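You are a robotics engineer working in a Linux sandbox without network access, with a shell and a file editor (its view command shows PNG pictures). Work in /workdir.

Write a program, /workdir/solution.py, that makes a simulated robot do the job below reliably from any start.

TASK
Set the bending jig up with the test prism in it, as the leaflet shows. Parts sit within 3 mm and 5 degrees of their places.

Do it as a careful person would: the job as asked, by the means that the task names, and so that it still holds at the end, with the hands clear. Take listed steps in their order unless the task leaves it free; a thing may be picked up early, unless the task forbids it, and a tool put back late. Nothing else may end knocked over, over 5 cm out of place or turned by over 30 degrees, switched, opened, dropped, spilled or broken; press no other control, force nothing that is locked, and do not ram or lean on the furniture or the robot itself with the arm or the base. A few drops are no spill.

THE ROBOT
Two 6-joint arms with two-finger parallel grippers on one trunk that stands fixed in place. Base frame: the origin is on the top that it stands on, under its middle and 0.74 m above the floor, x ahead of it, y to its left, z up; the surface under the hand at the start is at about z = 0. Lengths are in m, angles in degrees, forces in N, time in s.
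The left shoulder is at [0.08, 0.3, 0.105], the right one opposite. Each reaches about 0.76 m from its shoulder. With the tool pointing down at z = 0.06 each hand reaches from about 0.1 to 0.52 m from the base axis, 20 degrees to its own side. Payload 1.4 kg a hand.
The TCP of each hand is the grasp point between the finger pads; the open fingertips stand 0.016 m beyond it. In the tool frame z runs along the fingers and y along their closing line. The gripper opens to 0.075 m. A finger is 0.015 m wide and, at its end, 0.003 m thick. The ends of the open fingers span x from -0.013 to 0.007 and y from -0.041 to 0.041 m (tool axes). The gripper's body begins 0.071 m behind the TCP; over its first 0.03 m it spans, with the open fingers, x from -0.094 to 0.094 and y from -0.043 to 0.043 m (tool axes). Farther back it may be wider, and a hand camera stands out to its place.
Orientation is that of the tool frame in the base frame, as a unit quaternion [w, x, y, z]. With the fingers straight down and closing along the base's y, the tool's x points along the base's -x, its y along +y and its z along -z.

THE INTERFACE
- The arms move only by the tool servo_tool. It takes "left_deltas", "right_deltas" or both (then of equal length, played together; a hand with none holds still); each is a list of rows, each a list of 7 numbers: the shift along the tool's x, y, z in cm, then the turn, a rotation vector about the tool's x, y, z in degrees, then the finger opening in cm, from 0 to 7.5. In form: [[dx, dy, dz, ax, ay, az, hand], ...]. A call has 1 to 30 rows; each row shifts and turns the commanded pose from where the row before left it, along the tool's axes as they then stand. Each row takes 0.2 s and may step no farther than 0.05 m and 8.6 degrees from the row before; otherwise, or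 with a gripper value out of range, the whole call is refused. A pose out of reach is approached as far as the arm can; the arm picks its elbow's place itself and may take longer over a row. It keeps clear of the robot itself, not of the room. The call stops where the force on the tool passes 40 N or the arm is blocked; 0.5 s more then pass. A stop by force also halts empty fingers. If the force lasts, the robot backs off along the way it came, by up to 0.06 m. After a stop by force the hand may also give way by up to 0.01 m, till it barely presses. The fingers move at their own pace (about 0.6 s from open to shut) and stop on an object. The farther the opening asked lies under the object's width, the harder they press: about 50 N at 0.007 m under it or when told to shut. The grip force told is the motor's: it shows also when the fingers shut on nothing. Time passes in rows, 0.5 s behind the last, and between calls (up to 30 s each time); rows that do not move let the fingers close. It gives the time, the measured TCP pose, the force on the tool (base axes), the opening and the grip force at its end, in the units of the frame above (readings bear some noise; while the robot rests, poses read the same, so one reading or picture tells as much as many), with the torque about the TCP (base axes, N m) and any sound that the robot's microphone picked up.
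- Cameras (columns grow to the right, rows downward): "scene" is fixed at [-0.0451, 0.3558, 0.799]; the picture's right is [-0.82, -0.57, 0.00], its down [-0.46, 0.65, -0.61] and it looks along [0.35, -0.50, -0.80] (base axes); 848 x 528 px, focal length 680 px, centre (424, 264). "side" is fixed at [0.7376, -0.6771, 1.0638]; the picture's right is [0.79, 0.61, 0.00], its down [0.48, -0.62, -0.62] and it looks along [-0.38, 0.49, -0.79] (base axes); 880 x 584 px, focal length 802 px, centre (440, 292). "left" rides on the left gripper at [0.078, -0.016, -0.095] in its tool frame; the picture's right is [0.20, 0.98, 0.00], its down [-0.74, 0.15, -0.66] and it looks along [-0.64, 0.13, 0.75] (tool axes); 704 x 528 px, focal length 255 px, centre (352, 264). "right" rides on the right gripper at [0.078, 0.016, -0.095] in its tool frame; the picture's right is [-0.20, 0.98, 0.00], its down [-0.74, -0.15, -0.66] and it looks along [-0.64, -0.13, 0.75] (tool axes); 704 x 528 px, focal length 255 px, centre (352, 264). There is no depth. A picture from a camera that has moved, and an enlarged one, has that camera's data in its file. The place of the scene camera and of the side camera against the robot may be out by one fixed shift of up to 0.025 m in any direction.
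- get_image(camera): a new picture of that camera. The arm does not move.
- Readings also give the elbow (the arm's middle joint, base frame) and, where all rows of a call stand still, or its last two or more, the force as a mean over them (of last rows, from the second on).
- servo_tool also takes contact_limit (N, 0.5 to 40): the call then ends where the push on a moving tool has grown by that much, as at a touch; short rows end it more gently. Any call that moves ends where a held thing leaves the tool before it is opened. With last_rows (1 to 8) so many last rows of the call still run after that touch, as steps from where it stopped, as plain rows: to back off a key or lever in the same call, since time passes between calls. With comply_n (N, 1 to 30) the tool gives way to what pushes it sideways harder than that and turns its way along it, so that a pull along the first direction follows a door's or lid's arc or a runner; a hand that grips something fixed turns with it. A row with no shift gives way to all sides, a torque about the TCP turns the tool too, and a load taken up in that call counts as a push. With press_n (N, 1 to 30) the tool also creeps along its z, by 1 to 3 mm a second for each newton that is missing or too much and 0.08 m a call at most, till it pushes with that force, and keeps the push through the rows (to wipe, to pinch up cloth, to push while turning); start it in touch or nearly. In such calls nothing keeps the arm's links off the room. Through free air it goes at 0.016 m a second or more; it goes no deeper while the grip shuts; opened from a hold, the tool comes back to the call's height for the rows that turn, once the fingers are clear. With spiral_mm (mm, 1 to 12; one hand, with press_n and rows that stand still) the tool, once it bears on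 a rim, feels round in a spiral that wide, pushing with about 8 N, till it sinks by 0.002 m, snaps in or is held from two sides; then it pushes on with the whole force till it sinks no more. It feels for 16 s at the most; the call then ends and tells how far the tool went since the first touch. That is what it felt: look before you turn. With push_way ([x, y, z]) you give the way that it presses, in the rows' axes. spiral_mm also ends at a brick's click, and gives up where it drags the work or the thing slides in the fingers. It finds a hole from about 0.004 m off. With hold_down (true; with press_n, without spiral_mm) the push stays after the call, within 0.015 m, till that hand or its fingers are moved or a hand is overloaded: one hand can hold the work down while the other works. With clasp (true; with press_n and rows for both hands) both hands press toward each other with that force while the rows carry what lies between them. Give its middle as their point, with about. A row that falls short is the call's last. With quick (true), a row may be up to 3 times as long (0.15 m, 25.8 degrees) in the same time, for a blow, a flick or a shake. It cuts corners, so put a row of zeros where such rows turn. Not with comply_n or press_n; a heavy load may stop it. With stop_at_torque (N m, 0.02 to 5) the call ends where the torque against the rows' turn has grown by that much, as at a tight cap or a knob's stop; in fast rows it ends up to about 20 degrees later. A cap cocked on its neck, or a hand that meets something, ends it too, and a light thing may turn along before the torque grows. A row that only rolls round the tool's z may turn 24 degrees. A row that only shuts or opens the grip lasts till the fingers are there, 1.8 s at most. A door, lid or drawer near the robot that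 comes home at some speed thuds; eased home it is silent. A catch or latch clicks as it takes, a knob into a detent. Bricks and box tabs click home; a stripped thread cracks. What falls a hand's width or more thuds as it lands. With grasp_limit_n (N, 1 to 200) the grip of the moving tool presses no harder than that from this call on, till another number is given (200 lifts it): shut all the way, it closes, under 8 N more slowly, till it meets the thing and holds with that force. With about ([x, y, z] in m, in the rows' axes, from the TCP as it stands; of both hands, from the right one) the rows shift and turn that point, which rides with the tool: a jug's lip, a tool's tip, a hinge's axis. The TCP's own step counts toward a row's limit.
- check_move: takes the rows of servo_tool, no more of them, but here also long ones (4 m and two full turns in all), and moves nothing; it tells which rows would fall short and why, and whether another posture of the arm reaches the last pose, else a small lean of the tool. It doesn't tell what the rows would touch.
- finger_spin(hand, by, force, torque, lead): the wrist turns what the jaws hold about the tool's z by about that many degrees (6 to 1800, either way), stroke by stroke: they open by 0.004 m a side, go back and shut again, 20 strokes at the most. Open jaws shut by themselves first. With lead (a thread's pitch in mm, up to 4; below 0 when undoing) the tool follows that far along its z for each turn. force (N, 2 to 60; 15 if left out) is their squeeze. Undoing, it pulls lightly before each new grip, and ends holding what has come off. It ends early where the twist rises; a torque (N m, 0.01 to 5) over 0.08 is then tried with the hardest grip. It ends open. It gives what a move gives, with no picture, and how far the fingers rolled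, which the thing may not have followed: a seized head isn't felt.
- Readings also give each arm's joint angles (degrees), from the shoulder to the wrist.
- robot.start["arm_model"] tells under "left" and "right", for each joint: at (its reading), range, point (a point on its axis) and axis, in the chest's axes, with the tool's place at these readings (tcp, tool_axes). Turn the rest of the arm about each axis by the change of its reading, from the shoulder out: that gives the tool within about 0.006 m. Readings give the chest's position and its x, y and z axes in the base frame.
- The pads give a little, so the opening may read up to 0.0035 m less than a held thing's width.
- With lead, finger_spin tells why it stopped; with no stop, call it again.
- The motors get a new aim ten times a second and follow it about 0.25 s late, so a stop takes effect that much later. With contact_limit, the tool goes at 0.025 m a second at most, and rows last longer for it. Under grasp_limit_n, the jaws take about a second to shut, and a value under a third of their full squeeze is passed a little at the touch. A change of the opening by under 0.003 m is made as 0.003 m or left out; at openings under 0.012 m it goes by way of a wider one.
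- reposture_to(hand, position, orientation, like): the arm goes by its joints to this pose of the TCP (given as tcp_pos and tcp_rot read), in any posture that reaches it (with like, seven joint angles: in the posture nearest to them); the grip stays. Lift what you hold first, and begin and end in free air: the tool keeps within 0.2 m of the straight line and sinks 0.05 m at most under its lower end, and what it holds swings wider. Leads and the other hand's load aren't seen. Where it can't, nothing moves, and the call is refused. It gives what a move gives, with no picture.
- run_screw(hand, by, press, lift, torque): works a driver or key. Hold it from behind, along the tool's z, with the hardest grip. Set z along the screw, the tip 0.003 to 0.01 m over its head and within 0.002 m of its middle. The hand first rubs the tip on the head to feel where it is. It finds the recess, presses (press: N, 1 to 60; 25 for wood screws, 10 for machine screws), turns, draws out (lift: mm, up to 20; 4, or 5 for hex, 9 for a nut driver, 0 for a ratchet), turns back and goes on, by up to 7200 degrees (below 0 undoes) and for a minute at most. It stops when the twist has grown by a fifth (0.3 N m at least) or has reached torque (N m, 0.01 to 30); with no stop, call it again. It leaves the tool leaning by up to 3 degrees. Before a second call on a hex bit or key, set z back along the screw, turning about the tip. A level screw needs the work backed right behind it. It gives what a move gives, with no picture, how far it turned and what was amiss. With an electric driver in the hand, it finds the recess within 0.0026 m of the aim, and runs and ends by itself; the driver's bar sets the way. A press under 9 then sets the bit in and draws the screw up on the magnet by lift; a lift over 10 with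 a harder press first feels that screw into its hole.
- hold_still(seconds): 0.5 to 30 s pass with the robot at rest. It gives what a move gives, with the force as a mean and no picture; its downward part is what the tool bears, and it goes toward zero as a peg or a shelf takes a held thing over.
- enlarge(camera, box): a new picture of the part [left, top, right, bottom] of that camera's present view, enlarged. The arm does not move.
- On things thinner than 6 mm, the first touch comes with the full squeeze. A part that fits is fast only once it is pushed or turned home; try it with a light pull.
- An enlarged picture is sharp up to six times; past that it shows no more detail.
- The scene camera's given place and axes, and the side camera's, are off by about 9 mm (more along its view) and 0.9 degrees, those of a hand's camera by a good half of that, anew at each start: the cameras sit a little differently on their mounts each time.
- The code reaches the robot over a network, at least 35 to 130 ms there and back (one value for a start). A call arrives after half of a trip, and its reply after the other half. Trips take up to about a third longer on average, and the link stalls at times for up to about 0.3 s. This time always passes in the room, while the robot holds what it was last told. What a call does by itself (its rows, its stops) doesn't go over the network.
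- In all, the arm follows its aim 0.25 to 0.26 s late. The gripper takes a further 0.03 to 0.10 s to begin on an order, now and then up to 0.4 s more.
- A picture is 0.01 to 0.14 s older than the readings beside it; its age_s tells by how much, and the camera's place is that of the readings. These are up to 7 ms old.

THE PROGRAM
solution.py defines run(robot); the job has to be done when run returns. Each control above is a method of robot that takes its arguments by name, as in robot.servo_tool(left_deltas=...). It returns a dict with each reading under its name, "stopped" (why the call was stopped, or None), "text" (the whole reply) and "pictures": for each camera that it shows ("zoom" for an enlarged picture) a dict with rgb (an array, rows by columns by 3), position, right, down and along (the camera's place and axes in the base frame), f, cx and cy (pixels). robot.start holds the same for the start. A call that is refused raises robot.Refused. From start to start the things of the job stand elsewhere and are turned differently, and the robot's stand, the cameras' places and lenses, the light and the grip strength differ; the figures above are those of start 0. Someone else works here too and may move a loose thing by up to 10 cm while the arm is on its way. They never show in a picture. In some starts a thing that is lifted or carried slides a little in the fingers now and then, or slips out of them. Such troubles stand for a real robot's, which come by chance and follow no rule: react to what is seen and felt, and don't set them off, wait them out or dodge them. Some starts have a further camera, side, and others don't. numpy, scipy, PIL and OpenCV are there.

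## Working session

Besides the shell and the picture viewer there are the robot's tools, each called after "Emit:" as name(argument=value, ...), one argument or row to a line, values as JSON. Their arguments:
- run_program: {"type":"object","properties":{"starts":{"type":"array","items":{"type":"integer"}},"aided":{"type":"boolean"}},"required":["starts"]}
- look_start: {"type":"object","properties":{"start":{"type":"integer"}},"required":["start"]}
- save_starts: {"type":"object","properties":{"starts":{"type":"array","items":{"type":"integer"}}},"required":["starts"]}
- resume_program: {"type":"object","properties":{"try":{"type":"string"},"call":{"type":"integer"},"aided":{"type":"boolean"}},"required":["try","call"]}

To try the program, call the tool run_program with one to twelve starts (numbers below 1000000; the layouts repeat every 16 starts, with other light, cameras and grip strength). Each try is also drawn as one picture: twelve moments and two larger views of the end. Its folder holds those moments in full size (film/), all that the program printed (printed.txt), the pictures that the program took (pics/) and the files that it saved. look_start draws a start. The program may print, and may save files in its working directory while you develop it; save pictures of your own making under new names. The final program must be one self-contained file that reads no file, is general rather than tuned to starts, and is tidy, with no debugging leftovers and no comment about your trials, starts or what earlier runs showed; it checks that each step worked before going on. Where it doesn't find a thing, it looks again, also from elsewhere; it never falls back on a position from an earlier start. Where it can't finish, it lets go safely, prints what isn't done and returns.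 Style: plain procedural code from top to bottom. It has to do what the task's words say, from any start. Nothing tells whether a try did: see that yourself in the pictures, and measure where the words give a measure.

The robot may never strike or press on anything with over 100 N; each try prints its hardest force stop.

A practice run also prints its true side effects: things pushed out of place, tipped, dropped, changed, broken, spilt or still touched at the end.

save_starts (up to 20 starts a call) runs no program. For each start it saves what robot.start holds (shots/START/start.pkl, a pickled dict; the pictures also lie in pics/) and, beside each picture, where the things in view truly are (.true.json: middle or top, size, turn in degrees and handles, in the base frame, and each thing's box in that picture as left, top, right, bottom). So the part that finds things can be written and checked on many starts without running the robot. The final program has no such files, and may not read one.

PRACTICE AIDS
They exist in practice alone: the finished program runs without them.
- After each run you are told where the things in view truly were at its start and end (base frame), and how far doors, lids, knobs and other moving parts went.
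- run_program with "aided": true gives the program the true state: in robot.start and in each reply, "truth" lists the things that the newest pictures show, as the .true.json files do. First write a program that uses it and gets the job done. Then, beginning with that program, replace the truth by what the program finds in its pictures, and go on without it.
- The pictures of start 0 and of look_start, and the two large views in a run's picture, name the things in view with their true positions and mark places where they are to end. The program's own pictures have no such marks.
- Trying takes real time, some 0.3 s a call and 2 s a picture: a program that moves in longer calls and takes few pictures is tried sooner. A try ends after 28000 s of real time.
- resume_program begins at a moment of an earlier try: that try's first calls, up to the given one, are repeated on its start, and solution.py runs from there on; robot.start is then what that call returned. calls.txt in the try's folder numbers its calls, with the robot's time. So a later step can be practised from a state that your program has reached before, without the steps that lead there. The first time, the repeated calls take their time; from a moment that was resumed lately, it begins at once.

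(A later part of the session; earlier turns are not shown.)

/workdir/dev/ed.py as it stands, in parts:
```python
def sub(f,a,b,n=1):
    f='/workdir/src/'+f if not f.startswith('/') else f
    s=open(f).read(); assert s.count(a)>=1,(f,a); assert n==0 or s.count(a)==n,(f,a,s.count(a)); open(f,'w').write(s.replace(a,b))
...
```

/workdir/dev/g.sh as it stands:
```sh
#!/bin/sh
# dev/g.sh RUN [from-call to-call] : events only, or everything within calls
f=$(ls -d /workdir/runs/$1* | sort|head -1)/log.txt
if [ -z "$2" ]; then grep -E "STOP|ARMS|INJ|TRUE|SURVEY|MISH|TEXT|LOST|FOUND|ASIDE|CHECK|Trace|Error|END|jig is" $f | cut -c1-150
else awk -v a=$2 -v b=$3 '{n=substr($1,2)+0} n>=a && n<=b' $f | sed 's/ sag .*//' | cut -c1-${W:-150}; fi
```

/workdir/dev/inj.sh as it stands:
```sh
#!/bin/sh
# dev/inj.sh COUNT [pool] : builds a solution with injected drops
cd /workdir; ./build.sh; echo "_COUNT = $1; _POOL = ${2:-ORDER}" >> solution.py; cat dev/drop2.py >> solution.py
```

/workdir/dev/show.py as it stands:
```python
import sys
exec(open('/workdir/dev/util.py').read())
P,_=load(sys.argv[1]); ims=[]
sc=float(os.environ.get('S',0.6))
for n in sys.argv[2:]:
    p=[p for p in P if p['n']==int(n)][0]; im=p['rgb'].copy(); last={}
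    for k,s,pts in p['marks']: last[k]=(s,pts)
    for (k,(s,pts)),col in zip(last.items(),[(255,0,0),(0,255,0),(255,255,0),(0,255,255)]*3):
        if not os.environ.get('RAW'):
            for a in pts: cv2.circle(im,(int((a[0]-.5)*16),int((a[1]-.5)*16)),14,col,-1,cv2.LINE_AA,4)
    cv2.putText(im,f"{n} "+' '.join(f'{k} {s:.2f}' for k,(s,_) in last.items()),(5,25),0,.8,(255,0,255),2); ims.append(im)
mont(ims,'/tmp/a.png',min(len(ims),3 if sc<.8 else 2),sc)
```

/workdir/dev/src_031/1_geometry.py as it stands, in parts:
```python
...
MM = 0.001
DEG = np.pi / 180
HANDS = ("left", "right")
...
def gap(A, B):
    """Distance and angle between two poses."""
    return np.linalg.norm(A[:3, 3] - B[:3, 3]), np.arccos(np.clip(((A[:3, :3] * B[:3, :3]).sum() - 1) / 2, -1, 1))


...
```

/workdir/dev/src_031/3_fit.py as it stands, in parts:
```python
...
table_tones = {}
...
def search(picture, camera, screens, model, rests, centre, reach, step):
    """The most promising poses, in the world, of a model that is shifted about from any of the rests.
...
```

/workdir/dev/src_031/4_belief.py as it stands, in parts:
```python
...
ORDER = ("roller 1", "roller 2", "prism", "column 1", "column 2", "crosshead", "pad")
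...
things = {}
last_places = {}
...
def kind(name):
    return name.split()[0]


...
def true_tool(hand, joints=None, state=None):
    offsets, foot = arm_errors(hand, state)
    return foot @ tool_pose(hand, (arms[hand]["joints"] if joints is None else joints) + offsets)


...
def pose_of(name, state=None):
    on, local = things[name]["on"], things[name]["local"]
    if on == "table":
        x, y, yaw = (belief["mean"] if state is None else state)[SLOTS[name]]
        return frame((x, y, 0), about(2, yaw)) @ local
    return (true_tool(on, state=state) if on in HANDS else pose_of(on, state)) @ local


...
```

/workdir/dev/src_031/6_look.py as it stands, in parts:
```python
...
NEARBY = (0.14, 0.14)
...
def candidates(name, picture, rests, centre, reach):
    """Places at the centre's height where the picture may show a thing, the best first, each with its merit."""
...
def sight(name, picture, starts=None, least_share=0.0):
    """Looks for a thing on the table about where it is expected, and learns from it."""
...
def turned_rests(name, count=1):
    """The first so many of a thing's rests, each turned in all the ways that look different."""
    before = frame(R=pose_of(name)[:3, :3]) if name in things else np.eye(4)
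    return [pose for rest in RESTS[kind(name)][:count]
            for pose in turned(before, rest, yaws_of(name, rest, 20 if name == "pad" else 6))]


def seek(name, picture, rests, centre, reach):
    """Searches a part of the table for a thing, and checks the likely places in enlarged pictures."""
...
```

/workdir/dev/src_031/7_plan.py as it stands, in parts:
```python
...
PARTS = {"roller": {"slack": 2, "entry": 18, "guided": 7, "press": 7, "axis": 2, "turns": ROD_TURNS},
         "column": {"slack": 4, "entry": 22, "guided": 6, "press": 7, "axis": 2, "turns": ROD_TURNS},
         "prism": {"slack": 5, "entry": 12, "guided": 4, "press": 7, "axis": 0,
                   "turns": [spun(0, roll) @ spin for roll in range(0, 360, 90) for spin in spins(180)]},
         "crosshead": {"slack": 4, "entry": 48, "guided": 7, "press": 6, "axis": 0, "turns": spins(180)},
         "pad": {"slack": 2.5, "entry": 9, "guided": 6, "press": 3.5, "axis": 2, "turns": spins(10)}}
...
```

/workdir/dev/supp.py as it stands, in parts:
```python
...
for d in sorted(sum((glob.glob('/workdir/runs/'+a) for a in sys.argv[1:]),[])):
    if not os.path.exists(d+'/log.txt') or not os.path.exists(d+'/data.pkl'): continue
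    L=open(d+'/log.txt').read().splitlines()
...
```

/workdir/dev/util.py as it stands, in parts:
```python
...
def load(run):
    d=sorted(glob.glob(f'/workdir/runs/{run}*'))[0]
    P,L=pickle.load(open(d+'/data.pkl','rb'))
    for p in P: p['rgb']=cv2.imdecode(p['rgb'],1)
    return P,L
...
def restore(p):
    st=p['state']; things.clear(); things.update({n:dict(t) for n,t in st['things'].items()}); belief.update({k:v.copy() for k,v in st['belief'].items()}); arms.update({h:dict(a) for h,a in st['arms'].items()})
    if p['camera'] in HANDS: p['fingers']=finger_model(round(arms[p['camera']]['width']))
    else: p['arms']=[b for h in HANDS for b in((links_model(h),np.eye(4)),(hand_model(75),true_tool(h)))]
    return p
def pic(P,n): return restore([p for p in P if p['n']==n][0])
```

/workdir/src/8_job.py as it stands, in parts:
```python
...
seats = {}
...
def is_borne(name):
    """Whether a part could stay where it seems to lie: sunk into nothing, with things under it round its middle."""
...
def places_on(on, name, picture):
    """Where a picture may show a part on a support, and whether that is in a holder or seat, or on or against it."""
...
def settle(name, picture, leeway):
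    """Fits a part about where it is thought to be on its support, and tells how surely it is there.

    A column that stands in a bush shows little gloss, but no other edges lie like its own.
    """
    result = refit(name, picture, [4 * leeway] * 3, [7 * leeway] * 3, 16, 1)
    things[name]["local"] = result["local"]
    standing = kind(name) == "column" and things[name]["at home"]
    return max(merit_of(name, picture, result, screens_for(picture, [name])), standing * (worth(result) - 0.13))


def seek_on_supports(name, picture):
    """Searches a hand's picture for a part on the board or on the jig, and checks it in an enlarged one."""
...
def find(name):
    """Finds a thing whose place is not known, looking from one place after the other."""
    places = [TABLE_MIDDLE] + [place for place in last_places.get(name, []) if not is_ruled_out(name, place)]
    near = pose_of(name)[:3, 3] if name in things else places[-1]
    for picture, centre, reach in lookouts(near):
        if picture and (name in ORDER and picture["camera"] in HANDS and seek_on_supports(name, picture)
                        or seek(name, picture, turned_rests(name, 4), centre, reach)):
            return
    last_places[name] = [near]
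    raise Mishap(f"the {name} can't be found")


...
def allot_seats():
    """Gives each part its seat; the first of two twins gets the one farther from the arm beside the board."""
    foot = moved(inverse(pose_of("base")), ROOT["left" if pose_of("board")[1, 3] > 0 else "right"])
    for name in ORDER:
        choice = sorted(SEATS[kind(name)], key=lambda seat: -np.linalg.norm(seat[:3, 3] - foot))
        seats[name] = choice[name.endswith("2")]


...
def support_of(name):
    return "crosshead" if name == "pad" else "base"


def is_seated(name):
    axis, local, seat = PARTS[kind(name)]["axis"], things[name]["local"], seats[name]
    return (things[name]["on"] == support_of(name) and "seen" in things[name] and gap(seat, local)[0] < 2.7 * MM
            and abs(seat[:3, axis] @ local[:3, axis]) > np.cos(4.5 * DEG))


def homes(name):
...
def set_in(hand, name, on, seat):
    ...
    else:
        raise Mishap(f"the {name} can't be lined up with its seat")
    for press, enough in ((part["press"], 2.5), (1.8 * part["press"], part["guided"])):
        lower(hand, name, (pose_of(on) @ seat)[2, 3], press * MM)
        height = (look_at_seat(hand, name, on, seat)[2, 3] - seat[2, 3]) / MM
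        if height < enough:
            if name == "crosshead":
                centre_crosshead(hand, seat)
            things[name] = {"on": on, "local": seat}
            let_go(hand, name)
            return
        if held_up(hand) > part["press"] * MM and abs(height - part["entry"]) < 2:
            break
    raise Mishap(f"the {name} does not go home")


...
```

```bash
cd /workdir && sed -i 's/standing \* (worth(result) - 0.13)/standing * (worth(result) - 0.08)/' src/8_job.py && ./build.sh && dev/g.sh 031_start200 225 238 | cut -c1-140; for n in 204 206 208; do echo == $n; dev/g.sh 031_start$n | grep -vE "ARMS|SURVEY|CHECK"; done
```

```text
2026 solution.py
[225 526s]   swing r z=62 err [0.5 1.2 0.7] 0.3 F [1. 1. 2.] w=56.1
[226 528s]   shift r z=28 err [-0.5  0.7  1.7] 0.6 F [ 0. -1.  2.] w=56.1
[227 528s]   fit #69 right f442 crosshead s=0.37 sh=1.00 chi=8 [2.  0.1 6.7] [ 0.  -0.9 -0. ]
[227 528s]   cand #69 right crosshead [(0.21, [370, 252, 0]), (0.17, [370, 267, 0]), (0.16, [370, 286, 0])]
[227 528s]   fit #69 right f442 crosshead s=0.36 sh=1.00 chi=15 [-2.7 -9.3  4.8] [3.5 1.8 2.4]
[227 528s] LOST crosshead [351. 271.  20.]
[227 528s] MISHAP the crosshead is not where it should be
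[228 530s]   shift r z=46 err [-0.7 -0.7 -9.9] 0.9 F [-2. -5. -2.] w=56.1
[229 530s]   rss 164 231
[229 530s]   fit #70 right f255 base s=0.77 sh=0.22 chi=0 [ 0.  -0.   0.4] [ 0.2 -0.1 -0.1]
[229 530s]   fit #70 right f255 base s=0.78 sh=0.22 chi=0 [-0.  -0.1  0.5] [ 0.2 -0.1 -0.1]
[229 530s]   fit #70 right f255 crosshead s=0.61 sh=0.06 chi=1 [-0.7 -1.2 -1.5] [-0.6  1.3 -3.5]
[229 530s]   cand #70 right crosshead [(0.45, [575, 259, 34]), (0.39, [520, 243, 34]), (0.34, [427, 235, 34])]
[229 530s]   fit #70 right f255 crosshead s=0.81 sh=0.97 chi=0 [2.1 0.1 0.1] [-0.8 -0.   0.1]
[229 530s]   fit #70 right f255 crosshead s=0.71 sh=0.97 chi=0 [0.6 0.1 0. ] [-1.  -0.   0.1]
[229 530s]   cand #70 right crosshead [(0.25, [470, 231, 71]), (0.24, [369, 231, 48]), (0.23, [396, 228, 48])]
[229 530s]   fit #70 right f255 crosshead s=0.55 sh=0.92 chi=1 [-2.  -0.1 -0.4] [ 2.5 -6.8 -0.3]
[229 530s]   fit #70 right f255 crosshead s=0.60 sh=1.00 chi=2 [-1.   1.3 -4.7] [-1.2 -3.6  0.9]
[229 530s]   cand #70 right crosshead []
[229 530s]   cand #70 right crosshead [(0.07, [380, 119, 119]), (0.06, [380, 189, 119]), (0.05, [380, 189, 119])]
[229 530s]   cand #70 right crosshead [(0.53, [435, 318, 16]), (0.46, [439, 374, 16]), (0.4, [420, 336, 16])]
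[230 530s]   cand #71 right crosshead [(0.55, [445, 324, 16]), (0.54, [426, 316, 0]), (0.51, [433, 339, 0])]
[230 530s]   fit #71 right f255 crosshead s=0.64 sh=0.60 chi=0 [ 7.6 -0.  -4.1] [-0.  5.  0.]
[230 530s]   fit #71 right f255 crosshead s=0.56 sh=0.65 chi=0 [-8.9 -0.8 -4.7] [0.6 5.1 0.4]
[230 530s] FOUND crosshead table [447. 330.  16.] z [ 0.66 -0.75  0.  ] # 71
[230 530s] PLAN crosshead None
[230 530s] PLAN crosshead None
[230 530s] PLAN crosshead None
[230 530s] PLAN crosshead ('left', 8.11, [3, 34, 83, 58, -7, -38], [-1.0, 20.0, 11.0], 52)
[233 562s]   swing r z=242 err [0.1 2.  0.7] 0.2 F [-2.  1.  2.] w=56.1
[235 571s]   swing l z=69 err [ 3.3 -1.   1.9] 0.7 F [ 6. -0.  4.] w=51.7
[236 571s]   fit #72 left f471 crosshead s=0.06 sh=1.00 chi=2 [-1.1 -0.8 -2.3] [ 0.2  0.2 -0.2]
[236 571s]   cand #72 left crosshead [(0.49, [432, 346, 16]), (0.08, [428, 334, 16])]
[236 571s]   fit #72 left f471 crosshead s=0.10 sh=1.00 chi=4 [-3.3  0.4 -5.7] [-0.6  1.3 -0.2]
[236 571s] LOST crosshead [460. 316.  16.]
[236 571s] MISHAP the crosshead is not where it should be
[237 571s]   cand #73 left crosshead [(0.83, [429, 319, 0]), (0.52, [421, 343, 16]), (0.5, [445, 316, 16])]
[238 571s]   cand #74 left crosshead [(0.83, [431, 321, 0]), (0.55, [419, 337, 16]), (0.49, [446, 318, 16])]
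[238 571s]   fit #74 left f255 crosshead s=0.83 sh=0.90 chi=1 [-1.5  0.9  1.1] [-0.3 -0.1  1.2]
[238 571s]   fit #74 left f255 crosshead s=0.83 sh=0.90 chi=0 [-1.5  0.9  1.1] [-0.6 -0.   1.2]
[238 571s] FOUND crosshead table [428. 321.   0.] z [0. 0. 1.] # 74
[238 571s] PLAN crosshead None
[238 571s] PLAN crosshead ('left', 0.11, [6, 29, 89, 62, -5, -56], [1.0, 0.0, 30.0], 56)
== 204
[73 163s] INJECT roller 2 [380. -87. 151.]
[74 164s] MISHAP injected drop of roller 2
[74 164s] LOST roller 2 [380. -87. 151.]
[84 196s] FOUND roller 2 table [ 186. -201.    5.] z [ 0.15 -0.99  0.  ] # 35
[120 280s] ASIDE prism [305. 180.  20.]
[191 423s] INJECT column 2 [361. -77. 146.]
[192 424s] MISHAP injected drop of column 2
[192 424s] LOST column 2 [361. -77. 146.]
[195 426s] FOUND column 2 table [ 358. -104.    7.] z [-1.   -0.06  0.  ] # 68
[203 457s] ASIDE column 2 [ 215. -180.    7.]
[222 521s] STOPPED stopped in row 4 (right hand): the held thing left the tool; the commanded pose is now the measured one
[222 521s] MISHAP the right arm was stopped: stopped in row 4 (right hand): the held thing left the tool; the commanded pose is now the measured one
[222 521s] LOST column 2 [ 216. -178.   87.]
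[225 522s] FOUND column 2 board [ 419. -129.   15.] z [ 0.02 -1.    0.03] # 78
[228 540s] LOST column 2 [ 419. -130.   15.]
[228 540s] MISHAP the column 2 is not where it should be
[236 579s] FOUND column 2 table [ 224. -184.    7.] z [ 0.91 -0.41  0.  ] # 83
[314 782s] END real 1113 cpu 196 MB 244
== 206
[41 116s] TEXT heard: thud
[42 117s] INJECT roller 1 [412. -21. 132.]
[43 118s] MISHAP injected drop of roller 1
[43 118s] LOST roller 1 [412. -21. 132.]
[46 121s] FOUND roller 1 base [380.  74.  43.] z [ 0.76 -0.65  0.02] # 18
[51 154s] LOST roller 1 [378.  75.  43.]
[51 154s] MISHAP the roller 1 is not where it should be
[53 154s] FOUND roller 1 table [430. -63.   5.] z [ 0.95 -0.32  0.  ] # 21
[116 315s] INJECT prism [389. 147. 120.]
[117 316s] MISHAP injected drop of prism
[117 316s] LOST prism [388. 147. 120.]
[119 318s] FOUND prism table [386. 223.  20.] z [0. 0. 1.] # 39
[236 583s] END real 806 cpu 107 MB 243
== 208
[40 120s] TEXT heard: thud
[41 122s] INJECT roller 1 [ 279. -107.  129.]
[42 123s] MISHAP injected drop of roller 1
[42 123s] LOST roller 1 [ 279. -106.  129.]
[45 125s] FOUND roller 1 base [ 239. -110.   34.] z [-0.97 -0.25  0.02] # 19
[53 149s] MISHAP the roller 1 is not in the fingers
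[53 149s] LOST roller 1 [ 239. -111.   35.]
[56 152s] FOUND roller 1 table [ 305. -169.    5.] z [ 0.97 -0.26  0.  ] # 22
[215 497s] END real 731 cpu 101 MB 237
```

```bash
cd /workdir && dev/g.sh 031_start208 43 56 | cut -c1-140 | grep -v "cand" | head -60; S=0.75 python3 dev/show.py 031_start208 18 19 20 21 22
```

```text
[43 125s]   fingers right 22 22.0 0.0
[44 125s]   fit #18 right f255 board s=0.82 sh=0.66 chi=0 [-1.1 -0.6 -0.3] [-0.   0.1  0. ]
[44 125s]   fit #18 right f255 board s=0.82 sh=0.66 chi=0 [-1.1 -0.7 -0.1] [-0.   0.1  0. ]
[44 125s]   fit #18 right f255 base s=0.71 sh=0.65 chi=1 [ 0.5 -0.2 -0.4] [ 0.  -0.2 -0.1]
[44 125s]   fit #18 right f255 base s=0.72 sh=0.64 chi=0 [ 0.5 -0.3 -0.4] [ 0.1 -0.3 -0.1]
[44 125s]   fit #18 right f255 roller s=0.42 sh=0.87 chi=0 [-0.4 -0.5  0.4] [-0.2  0.2  0. ]
[44 125s]   fit #18 right f255 roller s=0.56 sh=0.89 chi=2 [-0.  -2.5  0.9] [6.  4.2 0.1]
[44 125s]   fit #18 right f255 roller s=0.50 sh=0.44 chi=1 [ 0.8 -0.7  1.3] [-0.4  0.1 -0. ]
[44 125s]   fit #18 right f255 roller s=0.74 sh=0.66 chi=2 [-1.3 -0.5  1.4] [-0.8 -0.2 -0. ]
[44 125s]   fit #18 right f255 roller s=0.57 sh=0.69 chi=1 [ 2.5 -0.7 -1.1] [ 0.8  0.9 -0. ]
[44 125s]   fit #18 right f255 roller s=0.59 sh=0.67 chi=1 [-2.5 -0.2 -0.2] [ 1.7 -5.6  0. ]
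[44 125s]   fit #18 right f255 roller s=0.58 sh=0.52 chi=0 [ 0.2 -0.1 -0.2] [-0.8  0.9 -0. ]
[44 125s]   fit #18 right f255 roller s=0.57 sh=0.80 chi=0 [-0.3  1.8 -0.3] [ 1.7  1.8 -0. ]
[44 125s]   fit #18 right f255 roller s=0.56 sh=0.50 chi=0 [-0.  -0.5  1.7] [-1.7  1.1 -0. ]
[44 125s]   fit #18 right f255 roller s=0.47 sh=0.98 chi=0 [ 1.7 -1.2  0.1] [1.4 0.9 0. ]
[44 125s]   fit #18 right f255 roller s=0.60 sh=0.47 chi=0 [ 0.1 -0.2  0.1] [ 0.8  0.1 -0. ]
[44 125s]   fit #18 right f255 roller s=0.51 sh=1.00 chi=0 [ 0.3 -0.3 -0.6] [-0.5 -1.   0. ]
[45 125s]   fit #19 right f852 roller s=0.65 sh=0.59 chi=0 [-0.3 -0.1  0.1] [-0.2 -0.1 -0. ]
[45 125s] FOUND roller 1 base [ 239. -110.   34.] z [-0.97 -0.25  0.02] # 19
[45 125s] PLAN roller 1 ('right', 0.13, [42, 10, 112, 60, 0, 27], [52, 15, 106, 54, -7, 37], [-1.0, 0.0, 12.0], 24)
[46 139s]   swing r z=82 err [ 4.1  3.  -0.6] 0.6 F [3. 2. 3.] w=25.1
[47 139s]   rss 106 237
[47 139s]   fit #20 right f424 base s=0.76 sh=0.67 chi=0 [-0.3  0.4  0.3] [0.1 0.  0. ]
[47 139s]   fit #20 right f424 base s=0.76 sh=0.67 chi=0 [-0.3  0.4  0.3] [ 0.1 -0.   0. ]
[47 139s]   fit #20 right f424 roller s=0.57 sh=0.53 chi=0 [-0.  -0.1  0.3] [-0.3  0.1  0. ]
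[47 139s] CHECK roller 1 [-1.6 -1.7 -0.7] 1.3
[48 142s]   swing r z=72 err [1.2 1.  0.6] 0.2 F [ 1. -1.  2.] w=25.1
[49 144s]   swing r z=72 err [-0.4  0.2 -0.7] 0.1 F [1. 1. 3.] w=25.1
[50 146s]   shift r z=48 err [-0.8  0.3  0.7] 0.1 F [ 1. -0.  2.] w=25.1
[51 146s]   fit #21 right f317 base s=0.74 sh=0.69 chi=1 [-0.3  0.   0.1] [-0.1 -0.1 -0.1]
[51 146s]   fit #21 right f317 base s=0.74 sh=0.69 chi=0 [-0.3  0.   0.2] [-0.2 -0.1 -0.1]
[51 146s]   fit #21 right f317 roller s=0.50 sh=0.51 chi=0 [-0.7 -0.1  0.1] [ 0.  -0.6  0. ]
[51 146s] CHECK roller 1 [-2.3 -1.9 -0.8] 1.5
[52 148s]   shift r z=47 err [-0.7  0.7 -0.1] 0.3 F [ 0. -1.  2.] w=25.1
[53 149s]   fingers right 0 0.0 38.7
[53 149s] MISHAP the roller 1 is not in the fingers
[53 149s] LOST roller 1 [ 239. -111.   35.]
[54 150s]   fingers right 22 22.0 0.0
[55 152s]   shift r z=57 err [ 0.7 -0.4 -1.9] 0.7 F [-0.  0. -2.] w=22.0
[56 152s]   fit #22 right f255 board s=0.79 sh=0.49 chi=1 [ 0.6 -0.1  0.1] [-0.  -0.1  0.1]
[56 152s]   fit #22 right f255 board s=0.78 sh=0.49 chi=0 [ 0.9  0.7 -0.3] [ 0.2 -0.1  0.3]
[56 152s]   fit #22 right f255 base s=0.71 sh=0.83 chi=2 [-0.2 -0.6  0.3] [-0.1 -0.1 -0. ]
[56 152s]   fit #22 right f255 base s=0.71 sh=0.83 chi=0 [-0.2 -0.6  0.3] [-0.1 -0.1 -0.1]
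[56 152s]   fit #22 right f255 roller s=0.00 sh=0.00 chi=0 [0. 0. 0.] [0. 0. 0.]
[56 152s]   fit #22 right f255 roller s=0.49 sh=1.00 chi=0 [0.2 0.7 1. ] [-2.8  0.6 -0. ]
[56 152s]   fit #22 right f255 roller s=0.48 sh=1.00 chi=0 [0.1 0.4 1.5] [-3.3  0.8 -0. ]
[56 152s]   fit #22 right f255 roller s=0.44 sh=0.46 chi=1 [ 1.1 -0.9  0.1] [-0.1  0.2  0. ]
[56 152s]   fit #22 right f255 roller s=0.44 sh=0.55 chi=1 [-1.3  0.1 -0.4] [ 0.8 -1.2  0. ]
[56 152s]   fit #22 right f255 roller s=0.45 sh=0.59 chi=0 [0.  0.1 0. ] [ 0.   0.2 -0. ]
[56 152s]   fit #22 right f255 roller s=0.47 sh=0.75 chi=0 [0.1 0.1 0.1] [-1.1  1.   0. ]
[56 152s]   fit #22 right f255 roller s=0.47 sh=0.55 chi=0 [ 0.  -0.2 -0.7] [ 0.5 -0.2 -0. ]
[56 152s]   fit #22 right f255 roller s=0.47 sh=1.00 chi=7 [ 9.9 -2.   1.1] [-2.1 -0.  -0. ]
[56 152s]   fit #22 right f255 roller s=0.33 sh=1.00 chi=0 [0.2 0.4 0.1] [-3.1  0.9  0. ]
[56 152s]   fit #22 right f255 roller s=0.54 sh=0.63 chi=0 [-0.  -0.5  0.1] [-0.2 -0.2  0. ]
[56 152s]   fit #22 right f255 roller s=0.33 sh=0.79 chi=0 [-0.5  0.1  0.7] [-0.2  1.5 -0. ]
[56 152s]   fit #22 right f255 roller s=0.52 sh=0.52 chi=0 [1.7 0.  4.5] [ 0.  -2.9  0. ]
[56 152s]   fit #22 right f255 roller s=0.54 sh=0.52 chi=0 [ 1.7 -0.8  4.2] [ 0.9 -3.  -0. ]
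[56 152s] FOUND roller 1 table [ 305. -169.    5.] z [ 0.97 -0.26  0.  ] # 22
[56 152s] PLAN roller 1 ('right', 1.07, [23, 14, 114, 53, 1, 37], [52, 15, 106, 54, -7, 37], [-1.0, 0.0, 12.0], 24)
```

View /tmp/a.png

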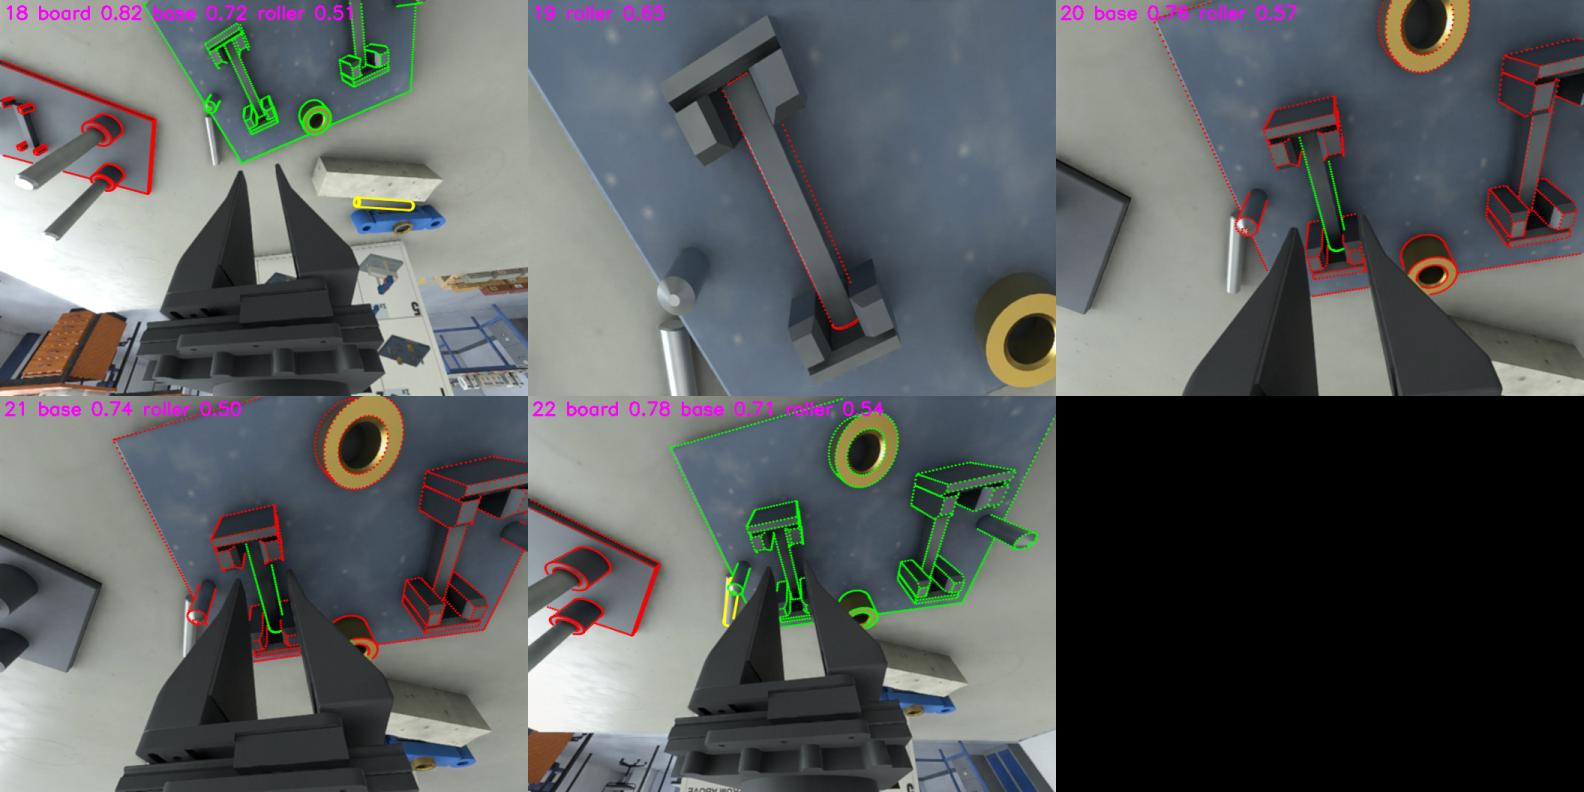

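```bash
cd /workdir && cat > /tmp/e.py <<'E'
exec(open('/workdir/dev/ed.py').read())
sub("8_job.py",'''def is_seated(name):
    axis, local, seat = PARTS[kind(name)]["axis"], things[name]["local"], seats[name]
    return (things[name]["on"] == support_of(name) and "seen" in things[name] and gap(seat, local)[0] < 2.7 * MM
            and abs(seat[:3, axis] @ local[:3, axis]) > np.cos(4.5 * DEG))
''','''def is_seated(name):
    """Whether a part has been seen in its seat. An empty seat may pass for a roller, so a hand must have put that there."""
    axis, thing, seat = PARTS[kind(name)]["axis"], things[name], seats[name]
    return (thing["on"] == support_of(name) and "seen" in thing and ("put" in thing or kind(name) != "roller")
            and gap(seat, thing["local"])[0] < 2.7 * MM and abs(seat[:3, axis] @ thing["local"][:3, axis]) > np.cos(4.5 * DEG))
''')
sub("8_job.py",'''things[name] = {"on": on, "local": seat}''','''things[name] = {"on": on, "local": seat, "put": True}''')
E
python3 /tmp/e.py && ./build.sh && cat > /tmp/t.py <<'E'
exec(open('/workdir/dev/util.py').read())
import time
for run,name,ns in (('031_start208','roller 1',(18,)),('031_start206','roller 1',(17,)),('031_start204','column 2',(77,))):
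  P,_=load(run)
  for n in ns:
    p=pic(P,n); allot_seats(); things.pop(name,None); table_tones.clear()
    z=[q for q in P if q['n']==n+1][0]; z['fingers']=p['fingers']
    shoot=lambda *a: z
    for on in ('board','base'):
      if sight(on,p,least_share=0.1):
        for local,home in places_on(on,name,p):
            things[name]={'on':on,'local':local,'at home':home}; m=settle(name,p,0.4 if home else 1); L=things[name]['local']
            if m>0.4: print('    ',on,home,(L[:3,3]/MM).round(),L[:3,2],round(m,2),is_borne(name))
            del things[name]
    print(run,[(round(e['merit'],2),(e['pose'][:3,3]/MM).round().tolist()) for e in candidates(name,p,turned_rests(name,4),true_tool(p['camera'])[:3,3]*[1,1,0],NEARBY)])
E
python3 /tmp/t.py
```

```text
2027 solution.py
     base True [49. -1. 34.] [-0.   -1.    0.02] 0.48 True
     base False [108.  34.  24.] [ 0.44  0.9  -0.01] 0.53 False
     base False [109.  33.  21.] [-0.43 -0.9  -0.03] 0.56 False
     base False [-47. -11.  40.] [ 0.01 -1.    0.01] 0.57 True
     base False [104.  31.  33.] [ 0.45  0.89 -0.02] 0.56 False
     base False [-43. -15.  53.] [ 0.01 -1.    0.03] 0.58 True
     base False [97. 24. 48.] [ 0.45  0.89 -0.02] 0.42 False
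     base False [-27. -23.  85.] [-0.01 -1.   -0.02] 0.58 False
031_start208 [(np.float64(0.59), [299.0, -168.0, 5.0]), (np.float64(0.37), [296.0, -168.0, 5.0]), (np.float64(0.09), [337.0, -148.0, 5.0]), (np.float64(0.05), [307.0, -171.0, 5.0])]
     base True [-49.   0.  35.] [ 0.03 -1.   -0.01] 0.5 True
     base False [ -27. -114.   10.] [ 0.36 -0.93 -0.03] 0.75 False
     base False [43. 10. 42.] [-0.   -1.    0.01] 0.76 True
     base False [40. 12. 51.] [ 0.   -1.   -0.01] 0.76 False
     base False [40. -3. 51.] [-0.   -1.    0.01] 0.54 True
031_start206 [(np.float64(0.75), [431.0, -62.0, 5.0]), (np.float64(0.25), [346.0, -161.0, 5.0]), (np.float64(0.13), [428.0, -70.0, 5.0]), (np.float64(0.11), [515.0, 70.0, 5.0])]
     board False [-46. -63.  15.] [ 1.   -0.02  0.03] 0.63 True
     board False [-60. 133.  13.] [ 1.    0.09 -0.01] 0.52 False
     board False [-60. 108.  28.] [1.   0.05 0.01] 0.53 False
     base False [ 138. -120.   26.] [ 0.06 -1.    0.02] 0.61 False
     base False [ 144. -118.   22.] [ 0.15 -0.99 -0.02] 0.5 False
031_start204 [(np.float64(0.54), [223.0, -186.0, 7.0]), (np.float64(0.14), [208.0, -177.0, 7.0]), (np.float64(0.12), [226.0, -174.0, 7.0]), (np.float64(0.06), [217.0, -194.0, 7.0])]
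```

```bash
cd /workdir && ls runs | cut -c1-3 | uniq -c | tail -12 && cat > dev/finds.py <<'E'
import sys,re
exec(open('/workdir/dev/util.py').read())
# replays the first hand pictures of each search for a lost part, on the table and on the supports
for d in sorted(sum((glob.glob('/workdir/runs/'+a) for a in sys.argv[1:]),[])):
    if not os.path.exists(d+'/log.txt') or not os.path.exists(d+'/data.pkl'): continue
    L=open(d+'/log.txt').read().splitlines()
    eps=[]; cur=None
    for l in L:
        c=int(l[1:].split()[0])
        m=re.search(r'LOST (.*?) \[(.*)\]',l)
        if m and (cur is None): cur=dict(name=m[1],call=c,near=np.array(m[2].split(),float)*MM)
        m=re.search(r'FOUND (.*?) (table|board|base|crosshead) \[(.*?)\] z \[(.*?)\] # (\d+)',l)
        if m and cur: cur.update(on=m[2],pos=np.array(m[3].split(),float),last=int(m[5]))
        m=re.search(r'fingers \w+ 0 ([\d.]+)',l)
        if m and cur and 'pos' in cur and float(m[1])>5: eps.append(cur); cur=None
    if not eps: continue
    try: P,_=load(d.split('/')[-1])
    except Exception: continue
    for e in eps:
        qs=[q for q in P if q['state']['call']>e['call'] and q['n']<=e['last'] and q['camera'] in HANDS and q['f']<300 and e['name'] not in q['state']['things']][:2]
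        for q in qs:
            out=[]
            for how in 'ts':
                p=restore(q); allot_seats(); table_tones.clear(); shoot=lambda *a: p; last_places.clear()
                ok=seek(e['name'],p,turned_rests(e['name'],4),e['near'],NEARBY) if how=='t' else seek_on_supports(e['name'],p)
                out.append('-' if not ok else 'ok' if np.linalg.norm(pose_of(e['name'])[:3,3]/MM-e['pos'])<14 else 'BAD')
            print(d.split('/')[-1],q['n'],e['name'].replace(' ',''),e['on'],*out,flush=True)
E
(OMP_NUM_THREADS=1 timeout 570 python3 dev/finds.py '031*' '028_start18[0-4]' > /tmp/f1.txt 2>&1 & OMP_NUM_THREADS=1 timeout 570 python3 dev/finds.py '030*' '028_start18[5-9]' > /tmp/f2.txt 2>&1 & wait); cat /tmp/f1.txt /tmp/f2.txt | awk '{print substr($3,1,3),$4,$5,$6}' | sort | uniq -c
```

```text
     12 019
     12 021
     12 022
      8 023
     10 024
      1 025
     10 026
      8 027
     10 028
      1 029
     10 030
     10 031
      2 col base - ok
      4 col board - ok
      3 col table - -
      4 col table ok -
      1 col table ok BAD
      1 cro base ok ok
      3 cro table BAD -
     11 cro table ok -
      1 pad base - -
      1 pad base BAD -
      2 pad table - -
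      3 pad table ok -
      2 pri base - ok
      5 pri table ok -
      1 rol base - -
      1 rol base - BAD
      5 rol base - ok
      1 rol base BAD ok
     10 rol board - ok
      1 rol table - -
      1 rol table - BAD
      4 rol table ok -
      2 rol table ok BAD
      1 rol table ok ok
```

```bash
cd /workdir && cat > /tmp/e.py <<'E'
exec(open('/workdir/dev/ed.py').read())
sub("8_job.py",'''        if picture and (name in ORDER and picture["camera"] in HANDS and seek_on_supports(name, picture)
                        or seek(name, picture, turned_rests(name, 4), centre, reach)):
''','''        if picture and (seek(name, picture, turned_rests(name, 4), centre, reach)
                        or name in ORDER and picture["camera"] in HANDS and seek_on_supports(name, picture)):
''')
E
python3 /tmp/e.py && rm -rf dev/src_032 && cp -r src dev/src_032 && dev/inj.sh 2; grep BAD /tmp/f1.txt /tmp/f2.txt
```

```text
2027 solution.py
/tmp/f1.txt:028_start180 85 crosshead table BAD -
/tmp/f1.txt:028_start180 86 crosshead table BAD -
/tmp/f1.txt:031_start200 71 crosshead table BAD -
/tmp/f1.txt:031_start204 30 roller2 table - BAD
/tmp/f1.txt:031_start204 77 column2 table ok BAD
/tmp/f1.txt:031_start206 17 roller1 table ok BAD
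/tmp/f1.txt:031_start208 18 roller1 table ok BAD
/tmp/f2.txt:028_start187 28 roller2 base - BAD
/tmp/f2.txt:028_start188 23 roller1 base BAD ok
/tmp/f2.txt:030_start197 75 pad base BAD -
```

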